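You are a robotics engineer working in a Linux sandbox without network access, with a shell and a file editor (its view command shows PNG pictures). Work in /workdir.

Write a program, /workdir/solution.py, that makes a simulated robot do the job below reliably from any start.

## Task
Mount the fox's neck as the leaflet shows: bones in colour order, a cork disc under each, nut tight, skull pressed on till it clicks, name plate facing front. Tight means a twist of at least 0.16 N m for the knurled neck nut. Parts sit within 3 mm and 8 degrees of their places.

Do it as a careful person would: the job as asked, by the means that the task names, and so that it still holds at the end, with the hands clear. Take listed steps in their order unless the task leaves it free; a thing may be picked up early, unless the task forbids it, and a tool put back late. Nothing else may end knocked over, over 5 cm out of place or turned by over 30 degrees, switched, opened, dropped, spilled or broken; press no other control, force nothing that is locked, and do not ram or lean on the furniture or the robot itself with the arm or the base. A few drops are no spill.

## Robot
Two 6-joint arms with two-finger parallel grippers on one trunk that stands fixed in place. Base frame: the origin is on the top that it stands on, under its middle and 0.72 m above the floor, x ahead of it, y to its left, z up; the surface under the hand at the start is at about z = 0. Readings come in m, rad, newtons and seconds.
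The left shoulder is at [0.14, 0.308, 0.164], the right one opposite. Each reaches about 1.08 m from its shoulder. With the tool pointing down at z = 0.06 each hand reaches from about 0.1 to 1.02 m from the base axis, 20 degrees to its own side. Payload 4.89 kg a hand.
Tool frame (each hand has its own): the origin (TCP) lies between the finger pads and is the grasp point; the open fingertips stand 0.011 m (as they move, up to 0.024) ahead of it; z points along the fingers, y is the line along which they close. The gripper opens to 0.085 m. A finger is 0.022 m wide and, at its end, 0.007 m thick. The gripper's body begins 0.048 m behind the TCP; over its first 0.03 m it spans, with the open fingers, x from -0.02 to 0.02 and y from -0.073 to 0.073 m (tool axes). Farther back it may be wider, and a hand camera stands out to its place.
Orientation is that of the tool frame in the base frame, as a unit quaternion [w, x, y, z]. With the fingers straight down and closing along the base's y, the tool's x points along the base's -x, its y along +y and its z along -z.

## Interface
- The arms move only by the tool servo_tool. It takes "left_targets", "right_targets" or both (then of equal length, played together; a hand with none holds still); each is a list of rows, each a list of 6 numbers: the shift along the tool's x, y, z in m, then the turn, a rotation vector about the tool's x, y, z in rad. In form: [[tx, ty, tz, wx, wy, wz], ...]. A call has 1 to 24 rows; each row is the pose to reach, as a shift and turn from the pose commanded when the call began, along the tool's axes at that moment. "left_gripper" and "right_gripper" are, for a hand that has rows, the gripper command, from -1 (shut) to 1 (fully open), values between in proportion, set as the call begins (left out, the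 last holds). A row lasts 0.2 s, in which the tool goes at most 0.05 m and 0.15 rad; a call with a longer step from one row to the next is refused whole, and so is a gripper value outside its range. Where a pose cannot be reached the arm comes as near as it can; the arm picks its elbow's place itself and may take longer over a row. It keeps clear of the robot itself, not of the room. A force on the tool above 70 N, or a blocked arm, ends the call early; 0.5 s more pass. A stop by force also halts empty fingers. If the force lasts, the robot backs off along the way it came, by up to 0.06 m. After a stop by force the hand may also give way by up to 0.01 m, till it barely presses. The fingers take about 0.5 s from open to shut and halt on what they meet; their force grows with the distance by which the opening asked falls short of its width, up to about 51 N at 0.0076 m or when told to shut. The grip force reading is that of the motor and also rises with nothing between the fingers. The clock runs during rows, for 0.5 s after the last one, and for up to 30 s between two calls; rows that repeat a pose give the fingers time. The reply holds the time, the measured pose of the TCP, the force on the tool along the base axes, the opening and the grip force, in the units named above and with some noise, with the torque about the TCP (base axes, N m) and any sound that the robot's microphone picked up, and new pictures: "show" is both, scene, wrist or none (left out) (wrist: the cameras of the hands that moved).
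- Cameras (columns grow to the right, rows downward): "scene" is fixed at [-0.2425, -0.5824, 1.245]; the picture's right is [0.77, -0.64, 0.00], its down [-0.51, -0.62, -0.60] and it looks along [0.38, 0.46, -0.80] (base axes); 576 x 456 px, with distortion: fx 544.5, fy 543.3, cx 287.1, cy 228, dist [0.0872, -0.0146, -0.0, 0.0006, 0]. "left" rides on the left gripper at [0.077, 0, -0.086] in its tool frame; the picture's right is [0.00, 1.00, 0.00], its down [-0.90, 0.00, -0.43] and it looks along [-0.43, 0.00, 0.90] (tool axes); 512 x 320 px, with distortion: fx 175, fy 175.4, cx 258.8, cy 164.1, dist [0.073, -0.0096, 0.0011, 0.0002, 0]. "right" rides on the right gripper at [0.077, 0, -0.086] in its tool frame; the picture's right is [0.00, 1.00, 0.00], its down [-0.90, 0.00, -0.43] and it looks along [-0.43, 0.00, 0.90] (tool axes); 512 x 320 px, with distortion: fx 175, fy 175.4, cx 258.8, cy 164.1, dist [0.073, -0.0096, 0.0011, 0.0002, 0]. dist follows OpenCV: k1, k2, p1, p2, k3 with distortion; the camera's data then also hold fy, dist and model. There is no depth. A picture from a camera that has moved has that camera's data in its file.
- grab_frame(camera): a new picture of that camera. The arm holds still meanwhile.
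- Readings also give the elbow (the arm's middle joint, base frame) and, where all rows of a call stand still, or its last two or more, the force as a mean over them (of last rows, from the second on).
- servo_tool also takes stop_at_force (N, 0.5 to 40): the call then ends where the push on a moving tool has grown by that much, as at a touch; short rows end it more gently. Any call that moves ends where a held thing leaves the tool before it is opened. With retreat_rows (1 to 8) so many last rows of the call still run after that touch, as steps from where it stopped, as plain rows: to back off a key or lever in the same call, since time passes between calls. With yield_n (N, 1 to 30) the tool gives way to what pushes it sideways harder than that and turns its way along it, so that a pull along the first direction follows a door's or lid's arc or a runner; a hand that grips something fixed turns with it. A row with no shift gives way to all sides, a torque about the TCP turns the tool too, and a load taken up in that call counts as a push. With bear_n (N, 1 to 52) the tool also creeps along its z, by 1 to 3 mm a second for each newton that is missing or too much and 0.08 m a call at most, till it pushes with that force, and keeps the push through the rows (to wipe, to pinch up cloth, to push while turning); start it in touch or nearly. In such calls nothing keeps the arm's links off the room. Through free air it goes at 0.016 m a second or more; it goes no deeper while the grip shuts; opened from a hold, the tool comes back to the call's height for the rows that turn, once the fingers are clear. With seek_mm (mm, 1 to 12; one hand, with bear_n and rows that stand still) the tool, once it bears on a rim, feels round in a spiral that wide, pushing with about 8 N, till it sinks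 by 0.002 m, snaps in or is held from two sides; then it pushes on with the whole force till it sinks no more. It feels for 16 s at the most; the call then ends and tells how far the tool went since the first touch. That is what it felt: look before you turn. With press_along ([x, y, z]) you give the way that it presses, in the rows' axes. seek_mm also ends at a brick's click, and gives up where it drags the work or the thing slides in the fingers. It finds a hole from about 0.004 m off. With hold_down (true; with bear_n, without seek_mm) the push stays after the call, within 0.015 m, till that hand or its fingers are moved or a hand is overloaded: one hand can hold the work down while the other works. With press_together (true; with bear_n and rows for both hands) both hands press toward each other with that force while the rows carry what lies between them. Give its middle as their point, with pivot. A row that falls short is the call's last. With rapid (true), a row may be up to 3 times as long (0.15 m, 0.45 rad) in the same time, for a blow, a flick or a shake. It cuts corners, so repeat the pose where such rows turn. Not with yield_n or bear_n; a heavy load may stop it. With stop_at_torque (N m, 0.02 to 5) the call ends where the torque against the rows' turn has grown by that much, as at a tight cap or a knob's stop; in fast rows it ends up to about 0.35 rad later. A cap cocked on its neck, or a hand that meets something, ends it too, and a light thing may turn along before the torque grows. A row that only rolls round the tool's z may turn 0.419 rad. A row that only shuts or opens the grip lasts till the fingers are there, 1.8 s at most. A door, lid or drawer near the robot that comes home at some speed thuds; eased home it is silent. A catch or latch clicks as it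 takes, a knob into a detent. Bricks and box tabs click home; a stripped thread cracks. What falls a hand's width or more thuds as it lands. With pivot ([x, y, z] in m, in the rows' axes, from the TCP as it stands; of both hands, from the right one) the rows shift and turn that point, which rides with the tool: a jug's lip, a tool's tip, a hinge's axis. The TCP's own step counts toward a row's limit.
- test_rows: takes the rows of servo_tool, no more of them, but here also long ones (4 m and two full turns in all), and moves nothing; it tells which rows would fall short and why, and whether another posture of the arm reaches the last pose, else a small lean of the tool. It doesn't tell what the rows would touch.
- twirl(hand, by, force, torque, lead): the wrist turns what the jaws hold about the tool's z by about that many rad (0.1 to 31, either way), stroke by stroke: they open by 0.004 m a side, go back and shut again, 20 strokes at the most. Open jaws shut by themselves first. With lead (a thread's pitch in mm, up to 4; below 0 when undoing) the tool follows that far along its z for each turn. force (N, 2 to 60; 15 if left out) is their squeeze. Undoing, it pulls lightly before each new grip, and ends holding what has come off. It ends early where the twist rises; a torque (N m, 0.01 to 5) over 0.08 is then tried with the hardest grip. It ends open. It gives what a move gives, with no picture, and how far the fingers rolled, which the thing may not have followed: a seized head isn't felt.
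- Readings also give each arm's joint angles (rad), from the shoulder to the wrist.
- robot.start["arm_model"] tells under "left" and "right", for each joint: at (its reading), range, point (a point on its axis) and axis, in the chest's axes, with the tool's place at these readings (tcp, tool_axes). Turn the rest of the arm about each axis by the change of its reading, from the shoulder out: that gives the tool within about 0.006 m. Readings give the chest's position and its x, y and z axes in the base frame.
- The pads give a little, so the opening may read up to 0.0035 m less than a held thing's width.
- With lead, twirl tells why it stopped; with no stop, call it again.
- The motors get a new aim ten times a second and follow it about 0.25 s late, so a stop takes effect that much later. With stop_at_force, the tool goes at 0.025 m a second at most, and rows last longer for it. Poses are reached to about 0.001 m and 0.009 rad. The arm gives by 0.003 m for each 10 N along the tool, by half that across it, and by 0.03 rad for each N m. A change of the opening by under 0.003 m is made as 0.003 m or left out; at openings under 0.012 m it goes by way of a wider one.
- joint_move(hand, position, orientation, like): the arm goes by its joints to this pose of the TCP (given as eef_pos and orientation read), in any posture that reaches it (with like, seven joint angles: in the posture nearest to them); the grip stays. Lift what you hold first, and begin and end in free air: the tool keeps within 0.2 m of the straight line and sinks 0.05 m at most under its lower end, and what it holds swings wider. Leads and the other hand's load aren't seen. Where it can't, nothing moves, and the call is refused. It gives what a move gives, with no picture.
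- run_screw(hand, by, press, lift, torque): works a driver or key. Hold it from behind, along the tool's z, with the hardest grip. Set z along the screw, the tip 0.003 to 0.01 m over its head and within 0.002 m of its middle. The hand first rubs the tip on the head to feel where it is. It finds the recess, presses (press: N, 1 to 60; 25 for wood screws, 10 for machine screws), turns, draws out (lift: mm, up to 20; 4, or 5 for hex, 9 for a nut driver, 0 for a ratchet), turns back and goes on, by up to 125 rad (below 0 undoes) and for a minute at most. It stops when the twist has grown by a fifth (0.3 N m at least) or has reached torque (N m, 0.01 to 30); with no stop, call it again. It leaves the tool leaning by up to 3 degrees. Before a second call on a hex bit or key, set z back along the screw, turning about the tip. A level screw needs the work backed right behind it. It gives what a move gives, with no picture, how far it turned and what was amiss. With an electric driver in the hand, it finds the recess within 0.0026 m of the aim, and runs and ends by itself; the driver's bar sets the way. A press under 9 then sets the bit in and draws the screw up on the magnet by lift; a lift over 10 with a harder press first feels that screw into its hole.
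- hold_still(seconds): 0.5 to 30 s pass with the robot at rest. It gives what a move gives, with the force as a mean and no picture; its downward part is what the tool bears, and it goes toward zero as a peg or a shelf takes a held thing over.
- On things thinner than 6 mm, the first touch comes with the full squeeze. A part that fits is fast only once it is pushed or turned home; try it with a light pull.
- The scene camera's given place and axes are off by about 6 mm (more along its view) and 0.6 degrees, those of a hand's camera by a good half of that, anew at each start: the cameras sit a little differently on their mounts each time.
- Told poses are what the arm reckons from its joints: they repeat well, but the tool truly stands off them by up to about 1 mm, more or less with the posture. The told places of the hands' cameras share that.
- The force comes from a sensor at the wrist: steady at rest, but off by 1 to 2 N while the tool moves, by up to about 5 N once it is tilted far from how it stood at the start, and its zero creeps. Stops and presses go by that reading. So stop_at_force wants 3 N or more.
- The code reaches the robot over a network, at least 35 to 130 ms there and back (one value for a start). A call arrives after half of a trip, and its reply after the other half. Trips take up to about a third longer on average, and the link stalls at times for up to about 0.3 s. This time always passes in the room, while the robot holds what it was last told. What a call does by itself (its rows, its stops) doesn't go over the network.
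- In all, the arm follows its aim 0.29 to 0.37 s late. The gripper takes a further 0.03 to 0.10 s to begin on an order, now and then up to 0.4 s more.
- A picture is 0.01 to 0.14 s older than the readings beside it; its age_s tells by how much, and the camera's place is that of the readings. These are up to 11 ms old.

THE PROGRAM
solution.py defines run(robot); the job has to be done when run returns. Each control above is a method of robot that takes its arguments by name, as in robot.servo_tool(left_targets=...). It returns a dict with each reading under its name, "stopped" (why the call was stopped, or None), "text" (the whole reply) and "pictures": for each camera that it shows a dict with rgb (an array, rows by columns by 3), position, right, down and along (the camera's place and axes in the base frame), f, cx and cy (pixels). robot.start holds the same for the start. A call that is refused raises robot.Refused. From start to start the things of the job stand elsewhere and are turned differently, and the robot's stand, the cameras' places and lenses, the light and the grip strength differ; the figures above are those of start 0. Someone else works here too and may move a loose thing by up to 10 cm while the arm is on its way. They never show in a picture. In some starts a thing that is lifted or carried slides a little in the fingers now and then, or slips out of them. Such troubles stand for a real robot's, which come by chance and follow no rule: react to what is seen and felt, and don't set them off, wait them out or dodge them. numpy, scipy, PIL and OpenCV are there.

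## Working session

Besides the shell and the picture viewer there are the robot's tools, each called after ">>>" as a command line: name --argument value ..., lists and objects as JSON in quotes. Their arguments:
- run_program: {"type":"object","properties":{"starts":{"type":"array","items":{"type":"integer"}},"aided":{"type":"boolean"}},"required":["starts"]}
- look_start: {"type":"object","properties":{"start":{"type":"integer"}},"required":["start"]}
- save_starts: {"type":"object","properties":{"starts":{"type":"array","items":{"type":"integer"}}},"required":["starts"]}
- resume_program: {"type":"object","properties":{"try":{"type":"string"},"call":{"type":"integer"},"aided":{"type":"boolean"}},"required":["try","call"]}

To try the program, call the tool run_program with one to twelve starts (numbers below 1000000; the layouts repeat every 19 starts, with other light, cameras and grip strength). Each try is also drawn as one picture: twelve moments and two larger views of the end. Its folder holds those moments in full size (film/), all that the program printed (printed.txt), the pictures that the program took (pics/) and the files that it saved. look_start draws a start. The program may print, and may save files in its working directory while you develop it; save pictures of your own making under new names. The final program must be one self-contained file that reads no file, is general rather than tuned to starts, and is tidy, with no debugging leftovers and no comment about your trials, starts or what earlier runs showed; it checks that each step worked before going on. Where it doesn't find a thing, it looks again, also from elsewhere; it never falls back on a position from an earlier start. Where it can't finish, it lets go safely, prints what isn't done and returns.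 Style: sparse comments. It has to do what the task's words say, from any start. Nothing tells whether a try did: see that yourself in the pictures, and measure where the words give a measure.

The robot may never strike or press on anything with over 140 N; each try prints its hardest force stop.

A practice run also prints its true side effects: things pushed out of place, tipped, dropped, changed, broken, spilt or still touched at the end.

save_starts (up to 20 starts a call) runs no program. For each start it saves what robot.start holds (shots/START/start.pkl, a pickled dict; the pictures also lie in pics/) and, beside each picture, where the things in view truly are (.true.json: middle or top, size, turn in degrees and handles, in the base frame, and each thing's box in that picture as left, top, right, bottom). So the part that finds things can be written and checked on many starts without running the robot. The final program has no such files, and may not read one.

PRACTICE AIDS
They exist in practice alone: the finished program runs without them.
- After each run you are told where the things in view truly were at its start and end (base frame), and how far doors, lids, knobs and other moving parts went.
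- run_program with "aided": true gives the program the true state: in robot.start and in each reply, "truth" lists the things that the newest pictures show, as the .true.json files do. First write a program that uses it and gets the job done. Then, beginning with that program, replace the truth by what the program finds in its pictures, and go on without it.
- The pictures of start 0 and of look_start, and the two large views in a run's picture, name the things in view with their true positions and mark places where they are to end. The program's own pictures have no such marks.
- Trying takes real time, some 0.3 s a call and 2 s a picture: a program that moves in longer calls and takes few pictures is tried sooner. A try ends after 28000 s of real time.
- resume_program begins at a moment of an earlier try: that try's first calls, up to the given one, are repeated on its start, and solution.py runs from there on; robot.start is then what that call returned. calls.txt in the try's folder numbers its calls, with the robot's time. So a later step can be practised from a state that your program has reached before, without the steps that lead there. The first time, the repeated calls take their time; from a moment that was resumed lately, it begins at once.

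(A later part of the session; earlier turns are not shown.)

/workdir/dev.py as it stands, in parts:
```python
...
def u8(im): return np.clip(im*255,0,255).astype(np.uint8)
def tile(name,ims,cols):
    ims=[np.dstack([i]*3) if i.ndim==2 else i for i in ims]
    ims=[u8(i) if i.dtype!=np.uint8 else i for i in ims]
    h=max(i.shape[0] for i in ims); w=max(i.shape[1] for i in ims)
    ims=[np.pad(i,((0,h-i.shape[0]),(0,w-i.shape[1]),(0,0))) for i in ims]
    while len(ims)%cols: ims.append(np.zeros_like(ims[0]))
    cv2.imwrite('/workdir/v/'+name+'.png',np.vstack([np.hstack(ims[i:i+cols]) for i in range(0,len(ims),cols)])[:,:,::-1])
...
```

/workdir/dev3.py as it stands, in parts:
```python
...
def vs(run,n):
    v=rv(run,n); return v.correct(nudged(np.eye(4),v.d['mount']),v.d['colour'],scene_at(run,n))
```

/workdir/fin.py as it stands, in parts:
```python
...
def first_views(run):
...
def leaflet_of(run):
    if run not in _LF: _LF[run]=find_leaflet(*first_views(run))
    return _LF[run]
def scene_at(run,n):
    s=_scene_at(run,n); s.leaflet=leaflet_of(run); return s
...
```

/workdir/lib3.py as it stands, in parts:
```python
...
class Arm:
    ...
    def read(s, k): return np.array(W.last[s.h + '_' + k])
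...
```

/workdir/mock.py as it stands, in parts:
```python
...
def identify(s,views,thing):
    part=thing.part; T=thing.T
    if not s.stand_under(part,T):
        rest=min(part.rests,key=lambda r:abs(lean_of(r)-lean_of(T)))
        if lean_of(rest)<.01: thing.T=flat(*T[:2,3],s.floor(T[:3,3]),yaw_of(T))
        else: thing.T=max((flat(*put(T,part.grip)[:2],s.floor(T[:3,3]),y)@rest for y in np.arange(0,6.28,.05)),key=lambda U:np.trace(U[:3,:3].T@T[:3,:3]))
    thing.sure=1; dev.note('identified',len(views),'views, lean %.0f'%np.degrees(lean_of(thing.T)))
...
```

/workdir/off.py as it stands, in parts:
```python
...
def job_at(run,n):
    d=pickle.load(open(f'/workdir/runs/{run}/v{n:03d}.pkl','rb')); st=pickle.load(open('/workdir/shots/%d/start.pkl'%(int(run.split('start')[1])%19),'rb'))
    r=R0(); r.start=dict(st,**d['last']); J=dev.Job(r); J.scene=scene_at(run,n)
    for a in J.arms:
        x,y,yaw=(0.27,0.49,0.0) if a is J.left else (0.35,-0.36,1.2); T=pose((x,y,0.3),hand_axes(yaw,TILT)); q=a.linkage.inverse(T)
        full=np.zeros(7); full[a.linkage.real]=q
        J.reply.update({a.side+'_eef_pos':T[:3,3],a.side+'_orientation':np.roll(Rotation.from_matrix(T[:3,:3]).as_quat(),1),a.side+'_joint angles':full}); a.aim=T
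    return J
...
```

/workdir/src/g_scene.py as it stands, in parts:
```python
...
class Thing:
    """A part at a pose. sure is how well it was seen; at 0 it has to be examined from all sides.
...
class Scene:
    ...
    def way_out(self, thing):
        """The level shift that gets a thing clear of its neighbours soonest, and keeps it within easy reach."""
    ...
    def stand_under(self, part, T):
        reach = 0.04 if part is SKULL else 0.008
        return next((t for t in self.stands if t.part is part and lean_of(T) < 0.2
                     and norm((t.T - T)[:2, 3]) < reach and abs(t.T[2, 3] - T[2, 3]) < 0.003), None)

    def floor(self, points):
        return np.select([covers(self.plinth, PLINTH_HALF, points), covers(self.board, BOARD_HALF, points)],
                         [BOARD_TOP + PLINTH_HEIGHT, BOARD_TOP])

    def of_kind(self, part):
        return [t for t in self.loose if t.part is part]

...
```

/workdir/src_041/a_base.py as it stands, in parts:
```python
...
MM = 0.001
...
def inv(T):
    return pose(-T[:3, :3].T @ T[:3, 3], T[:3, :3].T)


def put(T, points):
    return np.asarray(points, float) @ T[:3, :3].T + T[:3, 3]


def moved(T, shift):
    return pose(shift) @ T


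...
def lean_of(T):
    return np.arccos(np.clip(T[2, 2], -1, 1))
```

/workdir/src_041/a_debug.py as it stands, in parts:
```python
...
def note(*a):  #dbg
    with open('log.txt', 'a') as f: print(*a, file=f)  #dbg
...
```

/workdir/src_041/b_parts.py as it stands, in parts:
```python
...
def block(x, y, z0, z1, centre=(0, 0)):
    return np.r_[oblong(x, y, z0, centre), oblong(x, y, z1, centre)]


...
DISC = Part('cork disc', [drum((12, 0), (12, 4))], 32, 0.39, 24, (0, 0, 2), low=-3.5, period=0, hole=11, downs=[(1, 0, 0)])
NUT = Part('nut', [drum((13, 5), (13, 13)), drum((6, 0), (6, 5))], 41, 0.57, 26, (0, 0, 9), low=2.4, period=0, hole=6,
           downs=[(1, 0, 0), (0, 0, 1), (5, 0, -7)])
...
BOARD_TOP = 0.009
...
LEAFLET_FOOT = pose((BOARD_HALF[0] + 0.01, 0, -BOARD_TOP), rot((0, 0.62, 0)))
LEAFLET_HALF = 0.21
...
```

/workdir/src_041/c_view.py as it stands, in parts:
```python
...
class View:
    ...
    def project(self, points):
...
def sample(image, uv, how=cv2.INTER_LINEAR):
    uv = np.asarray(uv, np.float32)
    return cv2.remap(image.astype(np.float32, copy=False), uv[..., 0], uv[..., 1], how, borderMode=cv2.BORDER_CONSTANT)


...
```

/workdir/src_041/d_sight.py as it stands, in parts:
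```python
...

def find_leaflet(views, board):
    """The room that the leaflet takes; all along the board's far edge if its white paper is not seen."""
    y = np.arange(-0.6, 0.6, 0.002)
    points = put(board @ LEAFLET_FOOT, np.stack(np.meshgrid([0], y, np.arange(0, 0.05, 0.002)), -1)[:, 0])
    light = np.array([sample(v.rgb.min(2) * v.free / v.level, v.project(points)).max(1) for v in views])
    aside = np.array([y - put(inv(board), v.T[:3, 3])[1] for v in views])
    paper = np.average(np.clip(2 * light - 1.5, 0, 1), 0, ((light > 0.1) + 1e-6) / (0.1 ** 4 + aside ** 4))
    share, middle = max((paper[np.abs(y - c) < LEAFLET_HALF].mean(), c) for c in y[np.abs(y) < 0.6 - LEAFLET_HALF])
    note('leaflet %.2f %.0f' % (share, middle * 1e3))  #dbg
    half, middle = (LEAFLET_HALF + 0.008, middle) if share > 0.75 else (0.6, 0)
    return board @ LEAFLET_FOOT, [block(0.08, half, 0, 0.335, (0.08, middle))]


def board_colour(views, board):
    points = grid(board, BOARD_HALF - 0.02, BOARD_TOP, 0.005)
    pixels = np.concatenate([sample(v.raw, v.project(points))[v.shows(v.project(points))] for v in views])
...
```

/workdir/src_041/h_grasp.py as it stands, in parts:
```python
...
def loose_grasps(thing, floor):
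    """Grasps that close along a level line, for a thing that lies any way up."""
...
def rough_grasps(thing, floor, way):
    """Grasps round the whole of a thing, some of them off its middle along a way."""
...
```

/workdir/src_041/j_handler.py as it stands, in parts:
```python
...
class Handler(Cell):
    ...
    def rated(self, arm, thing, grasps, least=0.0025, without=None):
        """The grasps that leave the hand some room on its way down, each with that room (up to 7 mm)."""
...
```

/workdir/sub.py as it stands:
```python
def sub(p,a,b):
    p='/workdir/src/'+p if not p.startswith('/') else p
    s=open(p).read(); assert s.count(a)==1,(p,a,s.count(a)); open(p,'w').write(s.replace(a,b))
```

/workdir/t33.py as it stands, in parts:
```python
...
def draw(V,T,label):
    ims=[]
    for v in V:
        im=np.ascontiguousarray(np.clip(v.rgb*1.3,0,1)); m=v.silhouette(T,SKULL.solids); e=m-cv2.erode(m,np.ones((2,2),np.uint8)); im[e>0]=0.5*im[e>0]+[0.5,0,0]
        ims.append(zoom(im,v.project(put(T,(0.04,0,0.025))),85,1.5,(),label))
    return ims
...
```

```bash
cd /workdir; awk '/DROP cork disc \[118/{f=1} f' runs/042_start144/log.txt | grep -v "view v" | grep -vE "^ *[0-9.]+ [lr] 1[0-9] T.* w 8[45]\.. $" | cut -c1-330 | head -90
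```

```text
DROP cork disc [118.2 112.3  14.1]
 470.7 l 3 T [130.2 120.7  46.8] e [ 0.2  0.4 -0.2] F [ 0.4  1.1 -0.3] w 36.0
 471.8 l 2 T [130.2 121.   77.4] e [0.2 0.7 0.4] F [0.  1.1 0.6] w 36.0
 476.0 l 17 T [271.  490.5 299.6] e [ 1.   0.5 -0.4] F [0.1 0.8 0.6] w 36.0
 480.2 r 17 T [ 399.9 -188.4  190.5] e [ 0.1  0.1 -0.2] F [ 1.2 -1.2  0.7] w 85.3
 484.1 r 16 T [382.1  -9.9  87. ] e [ 0.2 -0.3 -0.4] F [ 0.3 -0.9  0.4] w 85.3
 487.6 r 13 T [370.3 -29.6  91.2] e [0.3 0.4 0.2] F [ 0.3 -0.2  0.3] w 85.3
 491.1 r 13 T [346.4 -30.1  87.7] e [ 0.  -0.1  0.3] F [ 1.3  0.4 -0.6] w 85.3
 494.6 r 13 T [358.5 -50.7  87.4] e [ 0.3 -0.2 -0. ] F [-0.4  0.5 -0.9] w 85.3
 498.0 r 13 T [381.8 -50.6  87.4] e [-0.1 -0.2 -0. ] F [-0.2  0.1  0. ] w 85.3
identify cork disc []
found cork disc [259.5 474.4   0. ] yaw 0 lean 0 sure 0.00
 506.7 r 16 T [ 349.7 -360.1  300.5] e [-0.3 -0.1  0.5] F [ 1.5 -1.  -0.2] w 85.3
 510.7 l 13 T [290.1 421.   54.1] e [ 0.2 -0.4  0.5] F [ 0.8 -0.8 -1.3] w 85.3
 514.9 l 17 T [321.4 474.5  53.8] e [0.7 0.1 0.2] F [0.3 0.7 0.3] w 85.3
 518.4 l 13 T [290.5 527.   53.5] e [ 0.6 -0.5 -0.1] F [0.3 2.5 0.3] w 85.3
 523.5 l 21 T [271.6 454.1  78.1] e [ 0.1  0.1 -0.3] F [ 0.1 -0.7 -0.5] w 85.3
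identify cork disc [(0.24, 90), (0.47, 90), (0.24, 90), (0.4, 90), (0.23, 90), (0.17, 90), (0.37, 90), (0.15, 90)]
found cork disc [187.7 444.5  12. ] yaw 82 lean 90 sure 0.47
 530.3 l 17 T [273.9 483.1 237.2] e [ 0.2 -0.2  0.4] F [0.1 0.3 0.3] w 85.3
 532.4 l 7 T [270.9 490.  300.4] e [0.9 0.  0.4] F [ 0.5  1.  -0.1] w 85.3
TROUBLE the cork disc lies where no hand gets at it 
 537.0 l 16 T [239.1 497.6 285.9] e [0.1 0.5 0. ] F [-0.2  1.1  0.7] w 85.3
 540.6 l 15 T [227.  506.2 268. ] e [-0.7  0.2  0.2] F [-0.4  0.3  0.9] w 85.3
 543.0 l 8 T [226.1 512.9 260. ] e [-0.7  0.1 -0.4] F [-0.5  0.2  1. ] w 85.3
 547.3 l 17 T [241.9 477.6 181.2] e [-0.2 -0.4 -0.6] F [-0.3  1.2  0.8] w 85.3
 551.2 l 16 T [239.3 428.9 110.9] e [0.1 0.2 0.7] F [-0.1  0.1 -0.2] w 85.3
 554.9 l 15 T [217.9 393.5  63.8] e [-0.5  0.   0.2] F [ 1.2 -0.3 -0.1] w 85.3
 558.4 l 13 T [248.8 446.8  63.6] e [-0.3  0.3  0. ] F [-0.1  0.8  0.1] w 85.3
 561.8 l 13 T [218.5 499.5  63.9] e [ 0.1 -0.1  0.3] F [0.4 2.8 1. ] w 85.3
 566.3 l 18 T [216.5 398.2 193. ] e [ 0.2  0.1 -0.5] F [ 0.1 -0.5 -0.3] w 85.3
identify cork disc [(0.48, 90), (0.32, 90), (0.35, 90), (0.26, 90), (0.42, 90), (0.5, 90), (0.48, 90), (0.25, 0), (0.2, 4)]
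found cork disc [176.9 419.9  21. ] yaw 1 lean 90 sure 0.50
 573.9 l 17 T [252.  462.1 280.4] e [0.3 0.1 0.1] F [ 0.  -0.2 -0.2] w 85.3
 576.0 l 7 T [270.2 489.8 300. ] e [ 0.2 -0.2  0. ] F [-0.7  0.6  0.1] w 85.3
lay ready cork disc left of 5 width 24.0
 578.9 l 10 T [189.  419.8  95.9] e [ 0.6 -0.3  0.1] F [-0.2  1.1  0.6] w 85.3
take cork disc [172.8 419.2  21. ] [-4.4 89.9  4.4] yaw 0.10 tilt 0.80
 580.1 l 3 T [186.1 420.4  89. ] e [ 1.8  0.1 18.2] F [-0.7  0.8  0.1] w 34.4 stops so far: 1 stopped in row 3 (left hand): the arm was blocked (arm near the robot's body); the commanded pose is now the measured one
TROUBLE the left arm met something 
detour 3 [123.7 332.  260.5]
 584.9 l 17 T [157.  336.4 235.7] e [-0.1  0.2  0.4] F [ 0.6 -0.8 -0.9] w 85.3 stops so far: 1
 587.2 l 8 T [123.5 332.4 260.7] e [-0.2  0.4  0.2] F [ 0.5 -0.6  0.2] w 85.3 stops so far: 1
 590.9 l 14 T [204.7 366.8  72.9] e [-0.5  0.4  0.3] F [ 1.1 -1.  -0.4] w 85.3 stops so far: 1
 594.3 l 13 T [236.3 419.5  72.5] e [ 0.4  0.1 -0.1] F [-0.5  0.6  0.5] w 85.3 stops so far: 1
 597.8 l 13 T [204.9 472.7  72.7] e [-0.3  0.3  0.1] F [0.  2.6 1.3] w 85.3 stops so far: 1
 602.5 l 19 T [203.9 370.4 202.8] e [ 0.8 -0.5  0.3] F [-0.1 -0.8 -0.4] w 85.3 stops so far: 1
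identify cork disc [(0.31, 90), (0.61, 90), (0.52, 90), (0.64, 90), (0.63, 90), (0.52, 90), (0.56, 90), (0.22, 90), (0.43, 116)]
found cork disc [172.6 368.5  12. ] yaw 1 lean 90 sure 0.64
 610.3 l 17 T [252.5 454.2 283.4] e [ 0.4 -0.1 -0.2] F [-0.3  0.6  0. ] w 85.3 stops so far: 1
 612.4 l 7 T [270.  490.  299.4] e [ 0.   0.  -0.6] F [-1.1  1.4 -0.2] w 85.3 stops so far: 1
lay ready cork disc left of 2 width 24.0
 615.3 l 10 T [183.9 368.6  94. ] e [-0.2 -0.   0.3] F [0.2 0.5 0.4] w 85.3 stops so far: 1
doubt cork disc [172.6 368.5  12. ] 0.46
take cork disc [170.4 368.5  12. ] [-1.1 90.   1.1] yaw 0.02 tilt 0.80
 616.7 l 3 T [182.3 368.8  68.6] e [ 0.3 -0.  -0.1] F [-0.7  0.9  0.5] w 34.1 stops so far: 1
 618.8 l 7 T [182.2 368.9  41.9] e [0.1 0.1 0.2] F [0.4 1.3 1.1] w 34.1 4 stops so far: 1
 620.5 l 5 T [182.3 369.   34. ] e [0.2 0.2 0.3] F [-0.3  1.   0.7] w 34.1 4 stops so far: 1
 622.0 l 3 T [182.3 369.   34. ] e [0.2 0.2 0.3] F [-0.2  1.2  0.6] w 17.0 stops so far: 1
 623.5 l 3 T [182.3 369.   34. ] e [0.2 0.2 0.3] F [-0.3  1.1  0.8] w 34.1 stops so far: 1
 625.0 l 4 T [224.9 369.8  75.9] e [-0.2 -0.1  0.3] F [-0.4  1.3 -0.1] w 34.1 stops so far: 1
TROUBLE the cork disc did not sit in the fingers as it should 
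 629.4 l 16 T [158.7 283.  214.9] e [ 0.  -0.   0.2] F [ 0.4 -0.5 -0.7] w 85.3 stops so far: 1
 631.3 l 6 T [121.8 281.2 251.2] e [ 0.5  0.  -0.3] F [ 1.1 -0.7 -0.2] w 85.3 stops so far: 1
 634.7 l 13 T [197.1 324.7 132. ] e [-0.5  0.   0.3] F [ 0.4 -0.4 -0.1] w 85.3 stops so far: 1
 638.4 l 14 T [233.8 368.2  63.1] e [ 0.3 -0.4 -0.5] F [0.  0.6 0.8] w 85.3 stops so far: 1
 641.9 l 13 T [221.9 454.7  95.8] e [ 0.1 -0.1 -0. ] F [-0.4  2.5  1.6] w 85.3 stops so far: 1
 646.7 l 19 T [201.2 320.5 193.6] e [0.5 0.4 0.1] F [ 0.1  0.2 -0.6] w 85.3 stops so far: 1
identify cork disc [(0.48, 90), (0.44, 90), (0.39, 90), (0.48, 90), (0.49, 90), (0.33, 90), (0.02, 0), (0.0, 0), (0.51, 103), (0.57, 100), (0.55, 101), (-0.06, 1), (0.36, 63), (0.34, 116)]
found cork disc [171.3 320.1  10.4] yaw -178 lean 101 sure 0.57
 654.1 l 17 T [260.6 442.5 279. ] e [-0.3 -0.3  0.2] F [-0.3  0.5  0.3] w 85.3 stops so far: 1
 656.2 l 7 T [269.6 489.7 300.3] e [-0.4 -0.3  0.3] F [ 0.   1.2 -0.3] w 85.3 stops so far: 1
TROUBLE the cork disc lies where no hand gets at it 
 661.0 l 17 T [177.7 293.6 155.1] e [-0.6 -0.2 -0.4] F [ 1.  -0.4  0.6] w 85.3 stops so far: 1
 662.9 l 5 T [148.1 276.2 129.5] e [ 0.3 -0.3 -0.2] F [ 0.9 -0.9 -0.2] w 85.3 stops so far: 1
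 666.3 l 13 T [188.7 293.2  83.4] e [-0.1  0.  -0.3] F [ 0.1 -0.5  0.1] w 85.3 stops so far: 1
 670.0 l 14 T [234.5 320.3  61.8] e [0.  0.1 0.2] F [-0.4  1.   0.3] w 85.3 stops so far: 1
 674.4 l 18 T [145.7 272.1 191.5] e [ 0.3  0.6 -0. ] F [ 0.8 -0.3 -0.5] w 85.3 stops so far: 1
 680.1 l 24 T [185.3 299.6 164.7] e [ 0.1 -0.2 -0.3] F [ 0.3 -1.3  0.2] w 85.3 stops so far: 1
 681.4 l 3 T [185.2 300.2  86.6] e [-0.   0.4  0.2] F [ 0.5 -1.  -0.2] w 85.3 stops so far: 1
identify cork disc [(0.5, 90), (0.39, 90), (0.38, 90), (0.43, 90), (0.38, 90), (0.33, 90), (0.0, 0), (0.0, 0), (0.49, 99), (0.45, 99), (0.52, 99), (0.52, 99), (0.58, 76), (0.47, 99), (-0.06, 2), (-0.06, 2), (0.46, 99), (0.59, 77)]
found cork disc [172.1 290.3   9.3] yaw -13 lean 77 sure 0.59
 690.6 l 24 T [262.8 427.7 440. ] e [-0.6 -0.4 -0.1] F [0.2 0.3 0.6] w 85.3 stops so far: 1
 693.5 l 11 T [269.3 488.9 300.1] e [-0.7 -1.1  0.1] F [0.  0.8 0.8] w 85.3 stops so far: 1
TROUBLE the cork disc lies where no hand gets at it 
RESULT cork disc 0 228
 698.2 l 17 T [193.8 281.5 110.9] e [-0.5  0.1 -0.2] F [ 0.8 -1.3 -0.2] w 85.3 stops so far: 1
 700.0 l 5 T [158.2 263.3  83.5] e [-0.1 -0.1  0.1] F [ 1.3 -0.2 -0.2] w 85.3 stops so far: 1
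 703.4 l 13 T [189.3 263.1  83.4] e [-0.2 -0.2 -0. ] F [-0.3 -1.3  0.1] w 85.3 stops so far: 1
 706.9 l 13 T [235.  290.7  61.4] e [-0.2  0.4  0.1] F [-0.2  0.9  0.1] w 85.3 stops so far: 1
```

```bash
cd /workdir; awk '/DROP nut/{f=1} f' runs/042_start147/log.txt | grep -E "found|leads|identify|TROUBLE|view" | cut -c1-200 | head -36;  awk '/DROP nut/{f=1} f' runs/042_start150/log.txt | head -5 | cut -c1-200
```

```text
   view v022
   view v023
   view v024
   view v025
   view v026
identify nut []
found nut [501.1  86.4   9. ] yaw 0 lean 0 sure 0.00
   view v027
   view v028
   view v029
   view v030
   view v031
identify nut [(0.73, 90), (0.53, 35), (0.5, 180), (0.36, 35), (0.38, 0), (0.36, 90), (0.19, 90), (-0.08, 90), (0.67, 79), (0.59, 57), (0.46, 175), (0.38, 31), (0.41, 4), (0.58, 61), (0.58, 96), (0.05,
found nut [510.6  77.   13. ] yaw 131 lean 90 sure 0.73
TROUBLE the nut lies where no hand gets at it 
   view v032
   view v033
   view v034
   view v035
   view v036
identify nut [(0.54, 35), (0.73, 90), (0.46, 180), (0.3, 35), (0.3, 0), (0.35, 90), (0.02, 90), (0.02, 90), (0.56, 49), (0.67, 87), (0.42, 171), (0.51, 44), (0.36, 3), (0.55, 79), (0.06, 104), (0.63, 
found nut [500.6  88.5  16.4] yaw -152 lean 117 sure 0.78
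TROUBLE the nut lies where no hand gets at it 
   view v037
   view v038
   view v039
   view v040
   view v041
identify nut [(0.8, 90), (0.53, 35), (0.31, 35), (0.45, 180), (0.32, 0), (0.35, 90), (0.01, 90), (-0.01, 90), (0.74, 88), (0.58, 53), (0.36, 14), (0.39, 173), (0.29, 3), (0.56, 83), (0.6, 55), (0.69, 
found nut [510.4  76.9  13. ] yaw 131 lean 90 sure 0.80
TROUBLE the nut lies where no hand gets at it 
   view v042
   view v043
   view v044
   view v045
   view v046
DROP nut [352.3  57.5 243. ]
 509.8 r 3 T [350.2  55.  281. ] e [-0.5 -0.5 -0.2] F [ 0.1 -0.3  0.1] w 33.9 heard: thud, thud
 511.1 r 2 T [350.2  55.  281. ] e [-0.5 -0.5 -0.2] F [ 0.2 -0.7 -0.1] w 18.9 heard: thud, thud
 515.3 r 17 T [ 372.9 -284.5  285.2] e [-0.1 -1.1 -0.8] F [ 1.7 -0.2  0.2] w 18.9
 517.4 r 7 T [ 350.  -360.9  298.4] e [ 0.  -0.9 -1.6] F [ 1.3 -0.8 -0.1] w 18.9
```

```bash
cd /workdir; grep -n "view v" runs/042_start144/log.txt | awk -F: '$1>0' | sed -n '1p;$p'; awk '/DROP cork disc \[118/{f=1} f' runs/042_start144/log.txt | grep -E "view|found" | head -32 | tr '\n' ' '; grep leaflet runs/042_start147/log.txt; cat > q12.py <<'E'
from fin import *
ims=[]
for n in (27,28,29,30):
    v=vs('042_start147',n); ims.append(u8(v.rgb*1.3))
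ims+= [cv2.resize(cv2.imread(sorted(glob.glob('runs/042_start147/film/*.png'))[k])[:,:,::-1],(512,320)) for k in (4,6)]
tile('c',ims,3)
E
python q12.py | head
```

```text
4:   view v001
626:   view v151
   view v061    view v062    view v063    view v064    view v065 found cork disc [259.5 474.4   0. ] yaw 0 lean 0 sure 0.00    view v066    view v067    view v068    view v069 found cork disc [187.7 444.5  12. ] yaw 82 lean 90 sure 0.47    view v070    view v071    view v072    view v073    view v074 found cork disc [176.9 419.9  21. ] yaw 1 lean 90 sure 0.50    view v075    view v076    view v077    view v078    view v079    view v080 found cork disc [172.6 368.5  12. ] yaw 1 lean 90 sure 0.64    view v081    view v082    view v083    view v084    view v085    view v086 found cork disc [171.3 320.1  10.4] yaw -178 lean 101 sure 0.57    view v087 leaflet 0.97 230
```

View /workdir/v/c.png

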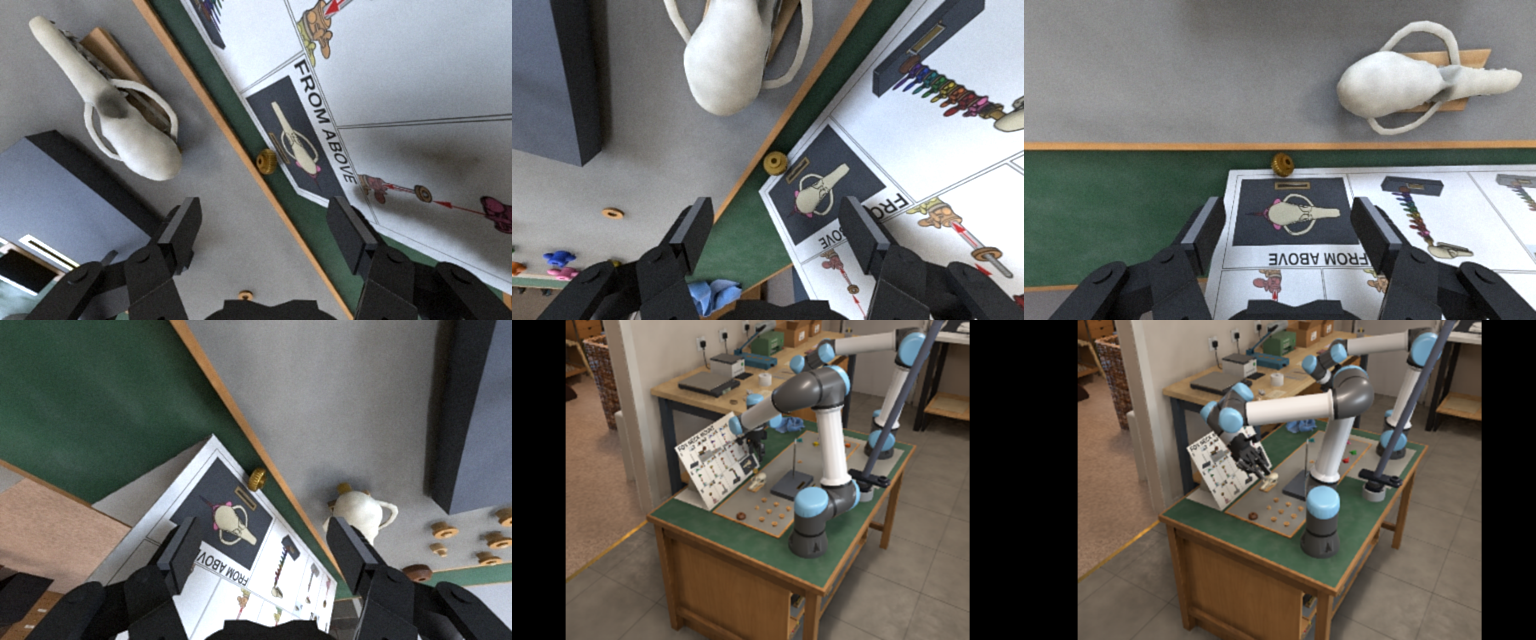

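```bash
cd /workdir; cat > q15.py <<'E'
from fin import *
def edge(v,board,y0,y1,z=0):
    xs=np.arange(0.15,0.215,0.0005); ys=np.arange(y0,y1,0.004)
    P=put(board,np.stack(np.meshgrid(xs,ys,[z-BOARD_TOP]),-1)[:,:,0])
    c=np.stack([sample(v.rgb[:,:,k]/v.level,v.project(P)) for k in range(3)],-1)
    m=np.median(c,0); w=m.min(1); k=np.argmin(w[15:60])+15
    g=np.diff(w); foot=xs[k+np.argmax(g[k:k+40])]; r=np.diff(m[:,0]); rim=xs[np.argmin(r[:k+1])]
    return '%.1f/%.1f'%(rim*1e3,foot*1e3)
run='042_start147'
s=scene_at(run,27)
print([edge(vs(run,n),s.board,0.1,0.15) for n in (27,28,29,30,31)],[ (vs(run,n).T[:3,3]*1e3).round() for n in (27,28,29,30,31)], s.board[:3,3])
runs={}
for r in sorted(os.listdir('runs')):
    if int(r[:3])>=25 and os.path.isdir(f'runs/{r}/pics'): runs[int(r.split('start')[1])%19]=r
for k,r in sorted(runs.items()):
    try:
        V,b=first_views(r); T,(B,)=find_leaflet(V,b); c=B[:,1].mean()
        print(k,r,'%.0f'%(c*1e3),b[0,3].round(4),[edge(v,b,c+d-.04,c+d+.04) for v in V if v.side=='left' for d in(-.14,.12)])
    except Exception as e: print(k,r,e)
E
python q15.py 2>&1 | head -30
```

```text
['157.5/162.5', '162.5/164.0', '162.0/183.5', '161.5/165.0', '156.5/159.5'] [array([537., 156., 182.]), array([437., 191., 152.]), array([423.,  83., 182.]), array([444., -22., 151.]), array([543.,  21., 182.])] [0.33 0.   0.01]
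0 039_start57 244 0.326 ['162.0/169.0', '163.5/171.0', '163.0/168.5', '163.0/172.5']
1 040_start58 266 0.33 ['163.0/172.0', '163.5/175.5', '161.5/172.0', '163.0/177.0']
2 039_start59 258 0.33 ['162.0/169.5', '161.5/168.5', '161.0/169.0', '162.0/167.5']
3 039_start60 254 0.334 ['158.0/165.5', '159.5/167.0', '160.5/167.0', '159.5/167.5']
4 039_start61 278 0.334 ['160.0/174.5', '156.5/167.0', '158.0/174.5', '158.0/167.0']
5 040_start138 252 0.33 ['160.5/179.0', '159.0/174.5', '158.0/179.0', '160.5/174.0']
6 040_start139 196 0.33 ['159.5/173.0', '160.5/176.5', '161.5/176.0', '161.0/175.5']
7 040_start140 278 0.33 ['158.5/170.5', '160.0/170.5', '158.5/170.0', '159.0/170.0']
8 040_start65 252 0.326 ['163.0/171.0', '164.0/171.0', '164.0/171.0', '163.5/172.0']
9 041_start142 234 0.326 ['163.0/182.5', '162.0/183.0', '164.0/182.5', '162.5/184.5']
10 041_start143 296 0.33 ['160.5/173.5', '160.5/179.0', '160.0/173.0', '160.5/177.5']
11 042_start144 252 0.33 ['160.0/166.0', '159.5/167.0', '162.0/166.0', '160.0/167.5']
12 041_start145 256 0.326 ['163.5/172.0', '165.0/174.5', '162.0/170.5', '165.0/172.5']
13 042_start146 250 0.326 ['163.0/168.5', '161.5/168.5', '162.5/171.5', '163.0/169.5']
14 042_start147 230 0.33 ['159.5/179.0', '161.0/179.0', '160.0/180.5', '162.0/177.5']
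15 042_start148 254 0.33 ['161.0/167.0', '160.0/167.5', '162.5/169.0', '161.0/168.0']
16 042_start149 258 0.33 ['158.0/166.5', '160.0/167.0', '158.0/165.0', '161.0/167.0']
17 042_start150 254 0.33 ['161.0/174.0', '161.5/175.0', '161.5/173.0', '161.0/176.5']
18 039_start56 246 0.326 ['164.5/173.0', '162.5/173.0', '164.5/171.0', '162.5/171.0']
```

```bash
cd /workdir; cat > q16.py <<'E'
import fin
from off import *
run='042_start147'; ims=[]
for ns in ([27,28,29,30,31],[32,33,34,35,36]):
    J=job_at(run,ns[-1]); s=J.scene; s.leaflet=fin.leaflet_of(run); V=[vs(run,n) for n in ns]; s.misses=[]; t=s.of_kind(NUT)[0]
    s.identify(V,t); t=s.of_kind(NUT)[0]; print(t.T[:3,3]*1e3,t.middle*1e3,np.degrees(lean_of(t.T)),t.sure)
    ims+=[draw(v,NUT,t.T,30,4) for v in V]
    T0,B=s.leaflet
    for dx in (0,.005,.009,.013):
        s.leaflet=(moved(T0,(dx,0,0)),B); fl=s.floor(t.middle); way=s.way_out(t); drawn=Thing(NUT,moved(t.T,way))
        a=[(arm.side[0],round(sp*1e3,1)) for arm in J.arms for sp,g in J.rated(arm,t,list(loose_grasps(t,fl)),-.0015)]
        b=[(arm,sp,g) for arm in J.arms for sp,g in J.rated(arm,t,list(rough_grasps(t,fl,way)),-.0015)]
        print(dx,way,a[:6],len(b),sum(any(J.rated(arm,drawn,[g],0,t)) for arm,sp,g in b))
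tile('c',ims,5)
E
python q16.py 2>&1 | head -30; grep -n "^NUT" -A4 src/b_parts.py; grep -n "^DISC" -A3 src/b_parts.py;  grep -n "^class Part" -A48 src/b_parts.py
```

```text
[510.59  77.    13.  ] [504.63  83.75  13.  ] 90.0 0.7262252985708475
0 [-0.03  0.02  0.  ] [] 2 0
0.005 [-0.03  0.02  0.  ] [] 6 0
0.009 [-0.03  0.02  0.  ] [] 14 3
0.013 [-0.03  0.02  0.  ] [('l', np.float64(-1.1)), ('l', np.float64(-1.2)), ('l', np.float64(-1.2)), ('r', np.float64(-1.2)), ('r', np.float64(-1.2))] 28 9
[500.56  88.54  16.39] [505.64  82.36  12.27] 117.25689285972012 0.7792336138046103
0 [-0.04  0.01  0.  ] [] 0 0
0.005 [-0.04  0.01  0.  ] [] 6 0
0.009 [-0.04  0.01  0.  ] [] 13 0
0.013 [-0.04  0.01  0.  ] [] 22 2
170:NUT = Part('nut', [drum((13, 5), (13, 13)), drum((6, 0), (6, 5))], 41, 0.57, 26, (0, 0, 9), low=2.4, period=0, hole=6,
171-           downs=[(1, 0, 0), (0, 0, 1), (5, 0, -7)])
172-PLATE = Dark('name plate', [block(28, 2.5, 0, 29)], 47, 0.55, 5, (12, 0, 22), low=15.6, period=np.pi,
173-             downs=[(0, -1, 0)], axes=(2, 1, 0))
174-PLATE_TOP = Dark('name plate', [block(28, 2.5, 9, 29)], 47, 0.55, period=np.pi)
169:DISC = Part('cork disc', [drum((12, 0), (12, 4))], 32, 0.39, 24, (0, 0, 2), low=-3.5, period=0, hole=11, downs=[(1, 0, 0)])
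170-NUT = Part('nut', [drum((13, 5), (13, 13)), drum((6, 0), (6, 5))], 41, 0.57, 26, (0, 0, 9), low=2.4, period=0, hole=6,
171-           downs=[(1, 0, 0), (0, 0, 1), (5, 0, -7)])
172-PLATE = Dark('name plate', [block(28, 2.5, 0, 29)], 47, 0.55, 5, (12, 0, 22), low=15.6, period=np.pi,
35:class Part:
36-    """A kind of thing. Its sizes are given in mm, from the lower end of its hole.
37-
38-    grip is the point between the pads, low the height of the fingers' lowest point, and period
39-    the turn after which it looks the same (0 if it is round). Once dropped, it may rest with any
40-    of downs pointing down; its first few solids, the core, are then pinched across one of axes.
41-    """
42-
43-    def __init__(self, name, solids, hue, saturation, width=0, grip=(0, 0, 0), low=1.2, period=2 * np.pi, hole=0,
44-                 downs=(), core=1, axes=(2,)):
45-        self.name, self.hue, self.saturation, self.period = name, np.radians(hue), saturation, period
46-        self.width, self.grip, self.low, self.hole = width * MM, np.array(grip) * MM, low * MM, hole * MM
47-        self.set_solids([solid * MM for solid in solids])
48-        self.core, self.axes = np.concatenate(self.solids[:core]), axes
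49-        self.rests = [np.eye(4)] + [self.resting(rot((0, np.arctan2(np.hypot(x, y), -z), 0)) @ rot((0, 0, -np.arctan2(y, x))))
50-                                    for x, y, z in downs]
51-
52-    def set_solids(self, solids):
53-        self.solids, self.points = solids, np.concatenate(solids)
54-        self.height = self.points[:, 2].max()
55-        self.radius = norm(self.points[:, :2]).max()
56-
57-    def resting(self, R):
58-        """Its pose when it is turned by R and rests on the ground, over the origin."""
59-        return pose(-np.r_[(R @ self.grip)[:2], (self.points @ R[2]).min()], R)
60-
61-    def lying(self, rest):
62-        """This kind of thing in a resting pose, as a kind of its own."""
63-        other = copy.copy(self)
64-        other.set_solids([put(rest, solid) for solid in self.solids])
65-        other.grip = put(rest, self.grip)
66-        if abs(rest[2, 2]) < 0.99:
67-            other.period, other.hole = 2 * np.pi, 0
68-        return other
69-
70-    def likeness(self, view):
71-        """How much each pixel looks like this thing, up to 1."""
72-        hue = np.clip(2 - np.abs(wrap(view.hue - self.hue)) / (0.12 if 0.2 < self.hue < 1 else 0.2), 0, 1)
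73-        strong = np.clip((view.saturation / self.saturation - 0.37) / 0.28, 0, 1)
74-        return hue * strong * np.clip((view.rgb.max(2) / view.level - 0.2) / 0.15, 0, 1)
75-
76-    def evidence(self, view):
77-        """A function that tells how much of its colour this thing would cover at a pose."""
78-        gain = (np.clip(self.likeness(view), 0, 1) - 0.4) * view.free
79-        return lambda T: gain[view.silhouette(T, self.solids) > 0].sum()
80-
81-    def contrast(self, view):
82-        """An image that is high on this thing and falls off evenly across its outline."""
83-        c = chroma(view.rgb) * np.exp(-1j * self.hue)
```

View /workdir/v/c.png

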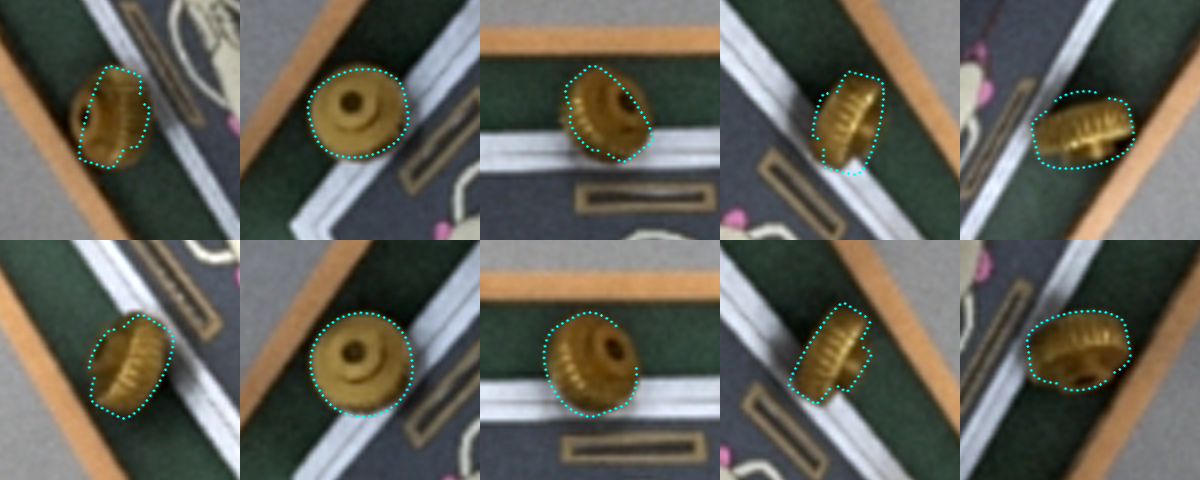

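```bash
cd /workdir; cp -r src src_042; python - <<'E'
from sub import sub
s=open('src/d_sight.py').read(); a=s.index('def find_leaflet'); b=s.index('\n\n\n',a)
new='''def find_leaflet(views, board):
    """The room that the leaflet takes; all along the board's far edge if its white paper is not seen."""
    y, foot = np.arange(-0.6, 0.6, 0.002), board @ LEAFLET_FOOT
    points = put(foot, np.stack(np.meshgrid([0], y, np.arange(0, 0.05, MM)), -1)[:, 0])
    white = np.array([sample(v.rgb.min(2) * v.free / v.level, v.project(points)) for v in views])
    light, aside = white.max(2), np.array([y - put(inv(board), v.T[:3, 3])[1] for v in views])
    weights = ((light > 0.1) + 1e-6) / (0.1 ** 4 + aside ** 4)
    paper = np.average(np.clip(2 * light - 1.5, 0, 1), 0, weights)
    share, middle = max((paper[np.abs(y - c) < LEAFLET_HALF].mean(), c) for c in y[np.abs(y) < 0.6 - LEAFLET_HALF])
    if share < 0.75:
        return foot, [block(0.08, 0.6, 0, 0.335, (0.08, 0))]
    starts = np.average(np.argmax(white > 0.5 * light[..., None], 2), 0, weights)
    set_back = min(0.8 * MM * np.median(starts[np.abs(y - middle) < LEAFLET_HALF]), 0.012)
    note('leaflet %.2f %.0f %.1f' % (share, middle * 1e3, set_back * 1e3))  #dbg
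    return moved(foot, board[:3, 0] * set_back), [block(0.08, LEAFLET_HALF + 0.008, 0, 0.335, (0.08, middle))]'''
open('src/d_sight.py','w').write(s[:a]+new+s[b:])
sub('/workdir/q15.py',"print(k,r,'%.0f'%(c*1e3),","print(k,r,'%.0f'%(c*1e3),'FOOT %.1f'%((inv(b)@T)[0,3]*1e3),")
E
python q15.py 2>&1 | tail -19 | cut -c1-150; grep -h -A3 -E "found cork disc.* lean ([4-9][0-9]|1[0-3][0-9]) sure 0.[1-9]" runs/0[3-4]*/log.txt | grep found | head -40
```

```text
0 039_start57 244 FOOT 171.5 0.326 ['162.0/169.0', '163.5/171.0', '163.0/168.5', '163.0/172.5']
1 040_start58 266 FOOT 174.0 0.33 ['163.0/172.0', '163.5/175.5', '161.5/172.0', '163.0/177.0']
2 039_start59 258 FOOT 170.0 0.33 ['162.0/169.5', '161.5/168.5', '161.0/169.0', '162.0/167.5']
3 039_start60 254 FOOT 170.0 0.334 ['158.0/165.5', '159.5/167.0', '160.5/167.0', '159.5/167.5']
4 039_start61 278 FOOT 171.6 0.334 ['160.0/174.5', '156.5/167.0', '158.0/174.5', '158.0/167.0']
5 040_start138 252 FOOT 177.8 0.33 ['160.5/179.0', '159.0/174.5', '158.0/179.0', '160.5/174.0']
6 040_start139 196 FOOT 175.4 0.33 ['159.5/173.0', '160.5/176.5', '161.5/176.0', '161.0/175.5']
7 040_start140 278 FOOT 170.1 0.33 ['158.5/170.5', '160.0/170.5', '158.5/170.0', '159.0/170.0']
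8 040_start65 252 FOOT 172.1 0.326 ['163.0/171.0', '164.0/171.0', '164.0/171.0', '163.5/172.0']
9 041_start142 234 FOOT 182.0 0.326 ['163.0/182.5', '162.0/183.0', '164.0/182.5', '162.5/184.5']
10 041_start143 296 FOOT 175.5 0.33 ['160.5/173.5', '160.5/179.0', '160.0/173.0', '160.5/177.5']
11 042_start144 252 FOOT 170.0 0.33 ['160.0/166.0', '159.5/167.0', '162.0/166.0', '160.0/167.5']
12 041_start145 256 FOOT 173.2 0.326 ['163.5/172.0', '165.0/174.5', '162.0/170.5', '165.0/172.5']
13 042_start146 250 FOOT 170.8 0.326 ['163.0/168.5', '161.5/168.5', '162.5/171.5', '163.0/169.5']
14 042_start147 230 FOOT 178.8 0.33 ['159.5/179.0', '161.0/179.0', '160.0/180.5', '162.0/177.5']
15 042_start148 254 FOOT 170.0 0.33 ['161.0/167.0', '160.0/167.5', '162.5/169.0', '161.0/168.0']
16 042_start149 258 FOOT 170.0 0.33 ['158.0/166.5', '160.0/167.0', '158.0/165.0', '161.0/167.0']
17 042_start150 256 FOOT 175.4 0.33 ['161.0/175.0', '161.0/175.0', '161.5/174.0', '161.5/176.5']
18 039_start56 246 FOOT 172.8 0.326 ['164.5/173.0', '162.5/173.0', '164.5/171.0', '162.5/171.0']
found cork disc [312.4 214.2  17.9] yaw -44 lean 70 sure 0.83
found cork disc [318.2 246.6  21. ] yaw 107 lean 90 sure 0.76
found cork disc [187.7 444.5  12. ] yaw 82 lean 90 sure 0.47
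found cork disc [176.9 419.9  21. ] yaw 1 lean 90 sure 0.50
found cork disc [172.6 368.5  12. ] yaw 1 lean 90 sure 0.64
found cork disc [171.3 320.1  10.4] yaw -178 lean 101 sure 0.57
found cork disc [172.1 290.3   9.3] yaw -13 lean 77 sure 0.59
found cork disc [171.2 305.7  12.7] yaw -117 lean 100 sure 0.47
found cork disc [184.5 445.4  12. ] yaw 91 lean 90 sure 0.45
found cork disc [173.4 410.2  12. ] yaw -0 lean 90 sure 0.48
found cork disc [172.7 405.5  12. ] yaw -0 lean 90 sure 0.49
found cork disc [172.6 433.2  12. ] yaw 0 lean 90 sure 0.54
found cork disc [174.6 419.2  21. ] yaw 0 lean 90 sure 0.66
```

```bash
cd /workdir; awk '/DROP cork disc \[337/{f=1} f' runs/042_start144/log.txt | grep -E "view|found|TROUBLE|take|drag" | head -50 | tr -s ' ' | tr '\n' ';'; cat > q12.py <<'E'
from fin import *
run='042_start144'; ims=[]
for n0,ns in ((70,(66,67,68,69)),(80,(76,77,78,79)),(86,(82,83,84,85))):
    s=scene_at(run,n0); t=[t for t in s.of_kind(DISC) if not s.stand_under(DISC,t.T)][0]
    ims+=[draw(vs(run,n),DISC,t.T,45,3) for n in ns]
tile('c',ims,6)
E
python q12.py | head
```

```text
 view v120; view v121; view v122; view v123; view v124;found cork disc [204.4 440.4 9. ] yaw 0 lean 0 sure 0.00; view v125; view v126; view v127; view v128;found cork disc [184.5 445.4 12. ] yaw 91 lean 90 sure 0.45;TROUBLE the cork disc lies where no hand gets at it ; view v129; view v130; view v131; view v132; view v133;found cork disc [173.4 410.2 12. ] yaw -0 lean 90 sure 0.48; view v134;take cork disc [170.8 410.2 12. ] [ 0.2 90. -0.2] yaw -0.00 tilt 0.80;TROUBLE the fingers met something on the way to the cork disc ; view v135; view v136; view v137; view v138;found cork disc [172.7 405.5 12. ] yaw -0 lean 90 sure 0.49; view v139;take cork disc [172.5 404.8 12. ] [-0.3 90. 0.3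] yaw 0.01 tilt 1.05;TROUBLE the cork disc did not sit in the fingers as it should ; view v140; view v141; view v142; view v143; view v144;found cork disc [172.6 433.2 12. ] yaw 0 lean 90 sure 0.54; view v145;take cork disc [170.5 437.1 12. ] [ 0.4 90. -0.4] yaw -0.01 tilt 0.80;TROUBLE the fingers met something on the way to the cork disc ; view v146; view v147; view v148; view v149; view v150;found cork disc [174.6 419.2 21. ] yaw 0 lean 90 sure 0.66; view v151;take cork disc [174.8 419.7 21. ] [ 0.5 90. -0.5] yaw -0.01 tilt 1.05;TROUBLE the cork disc did not sit in the fingers as it should ;
```

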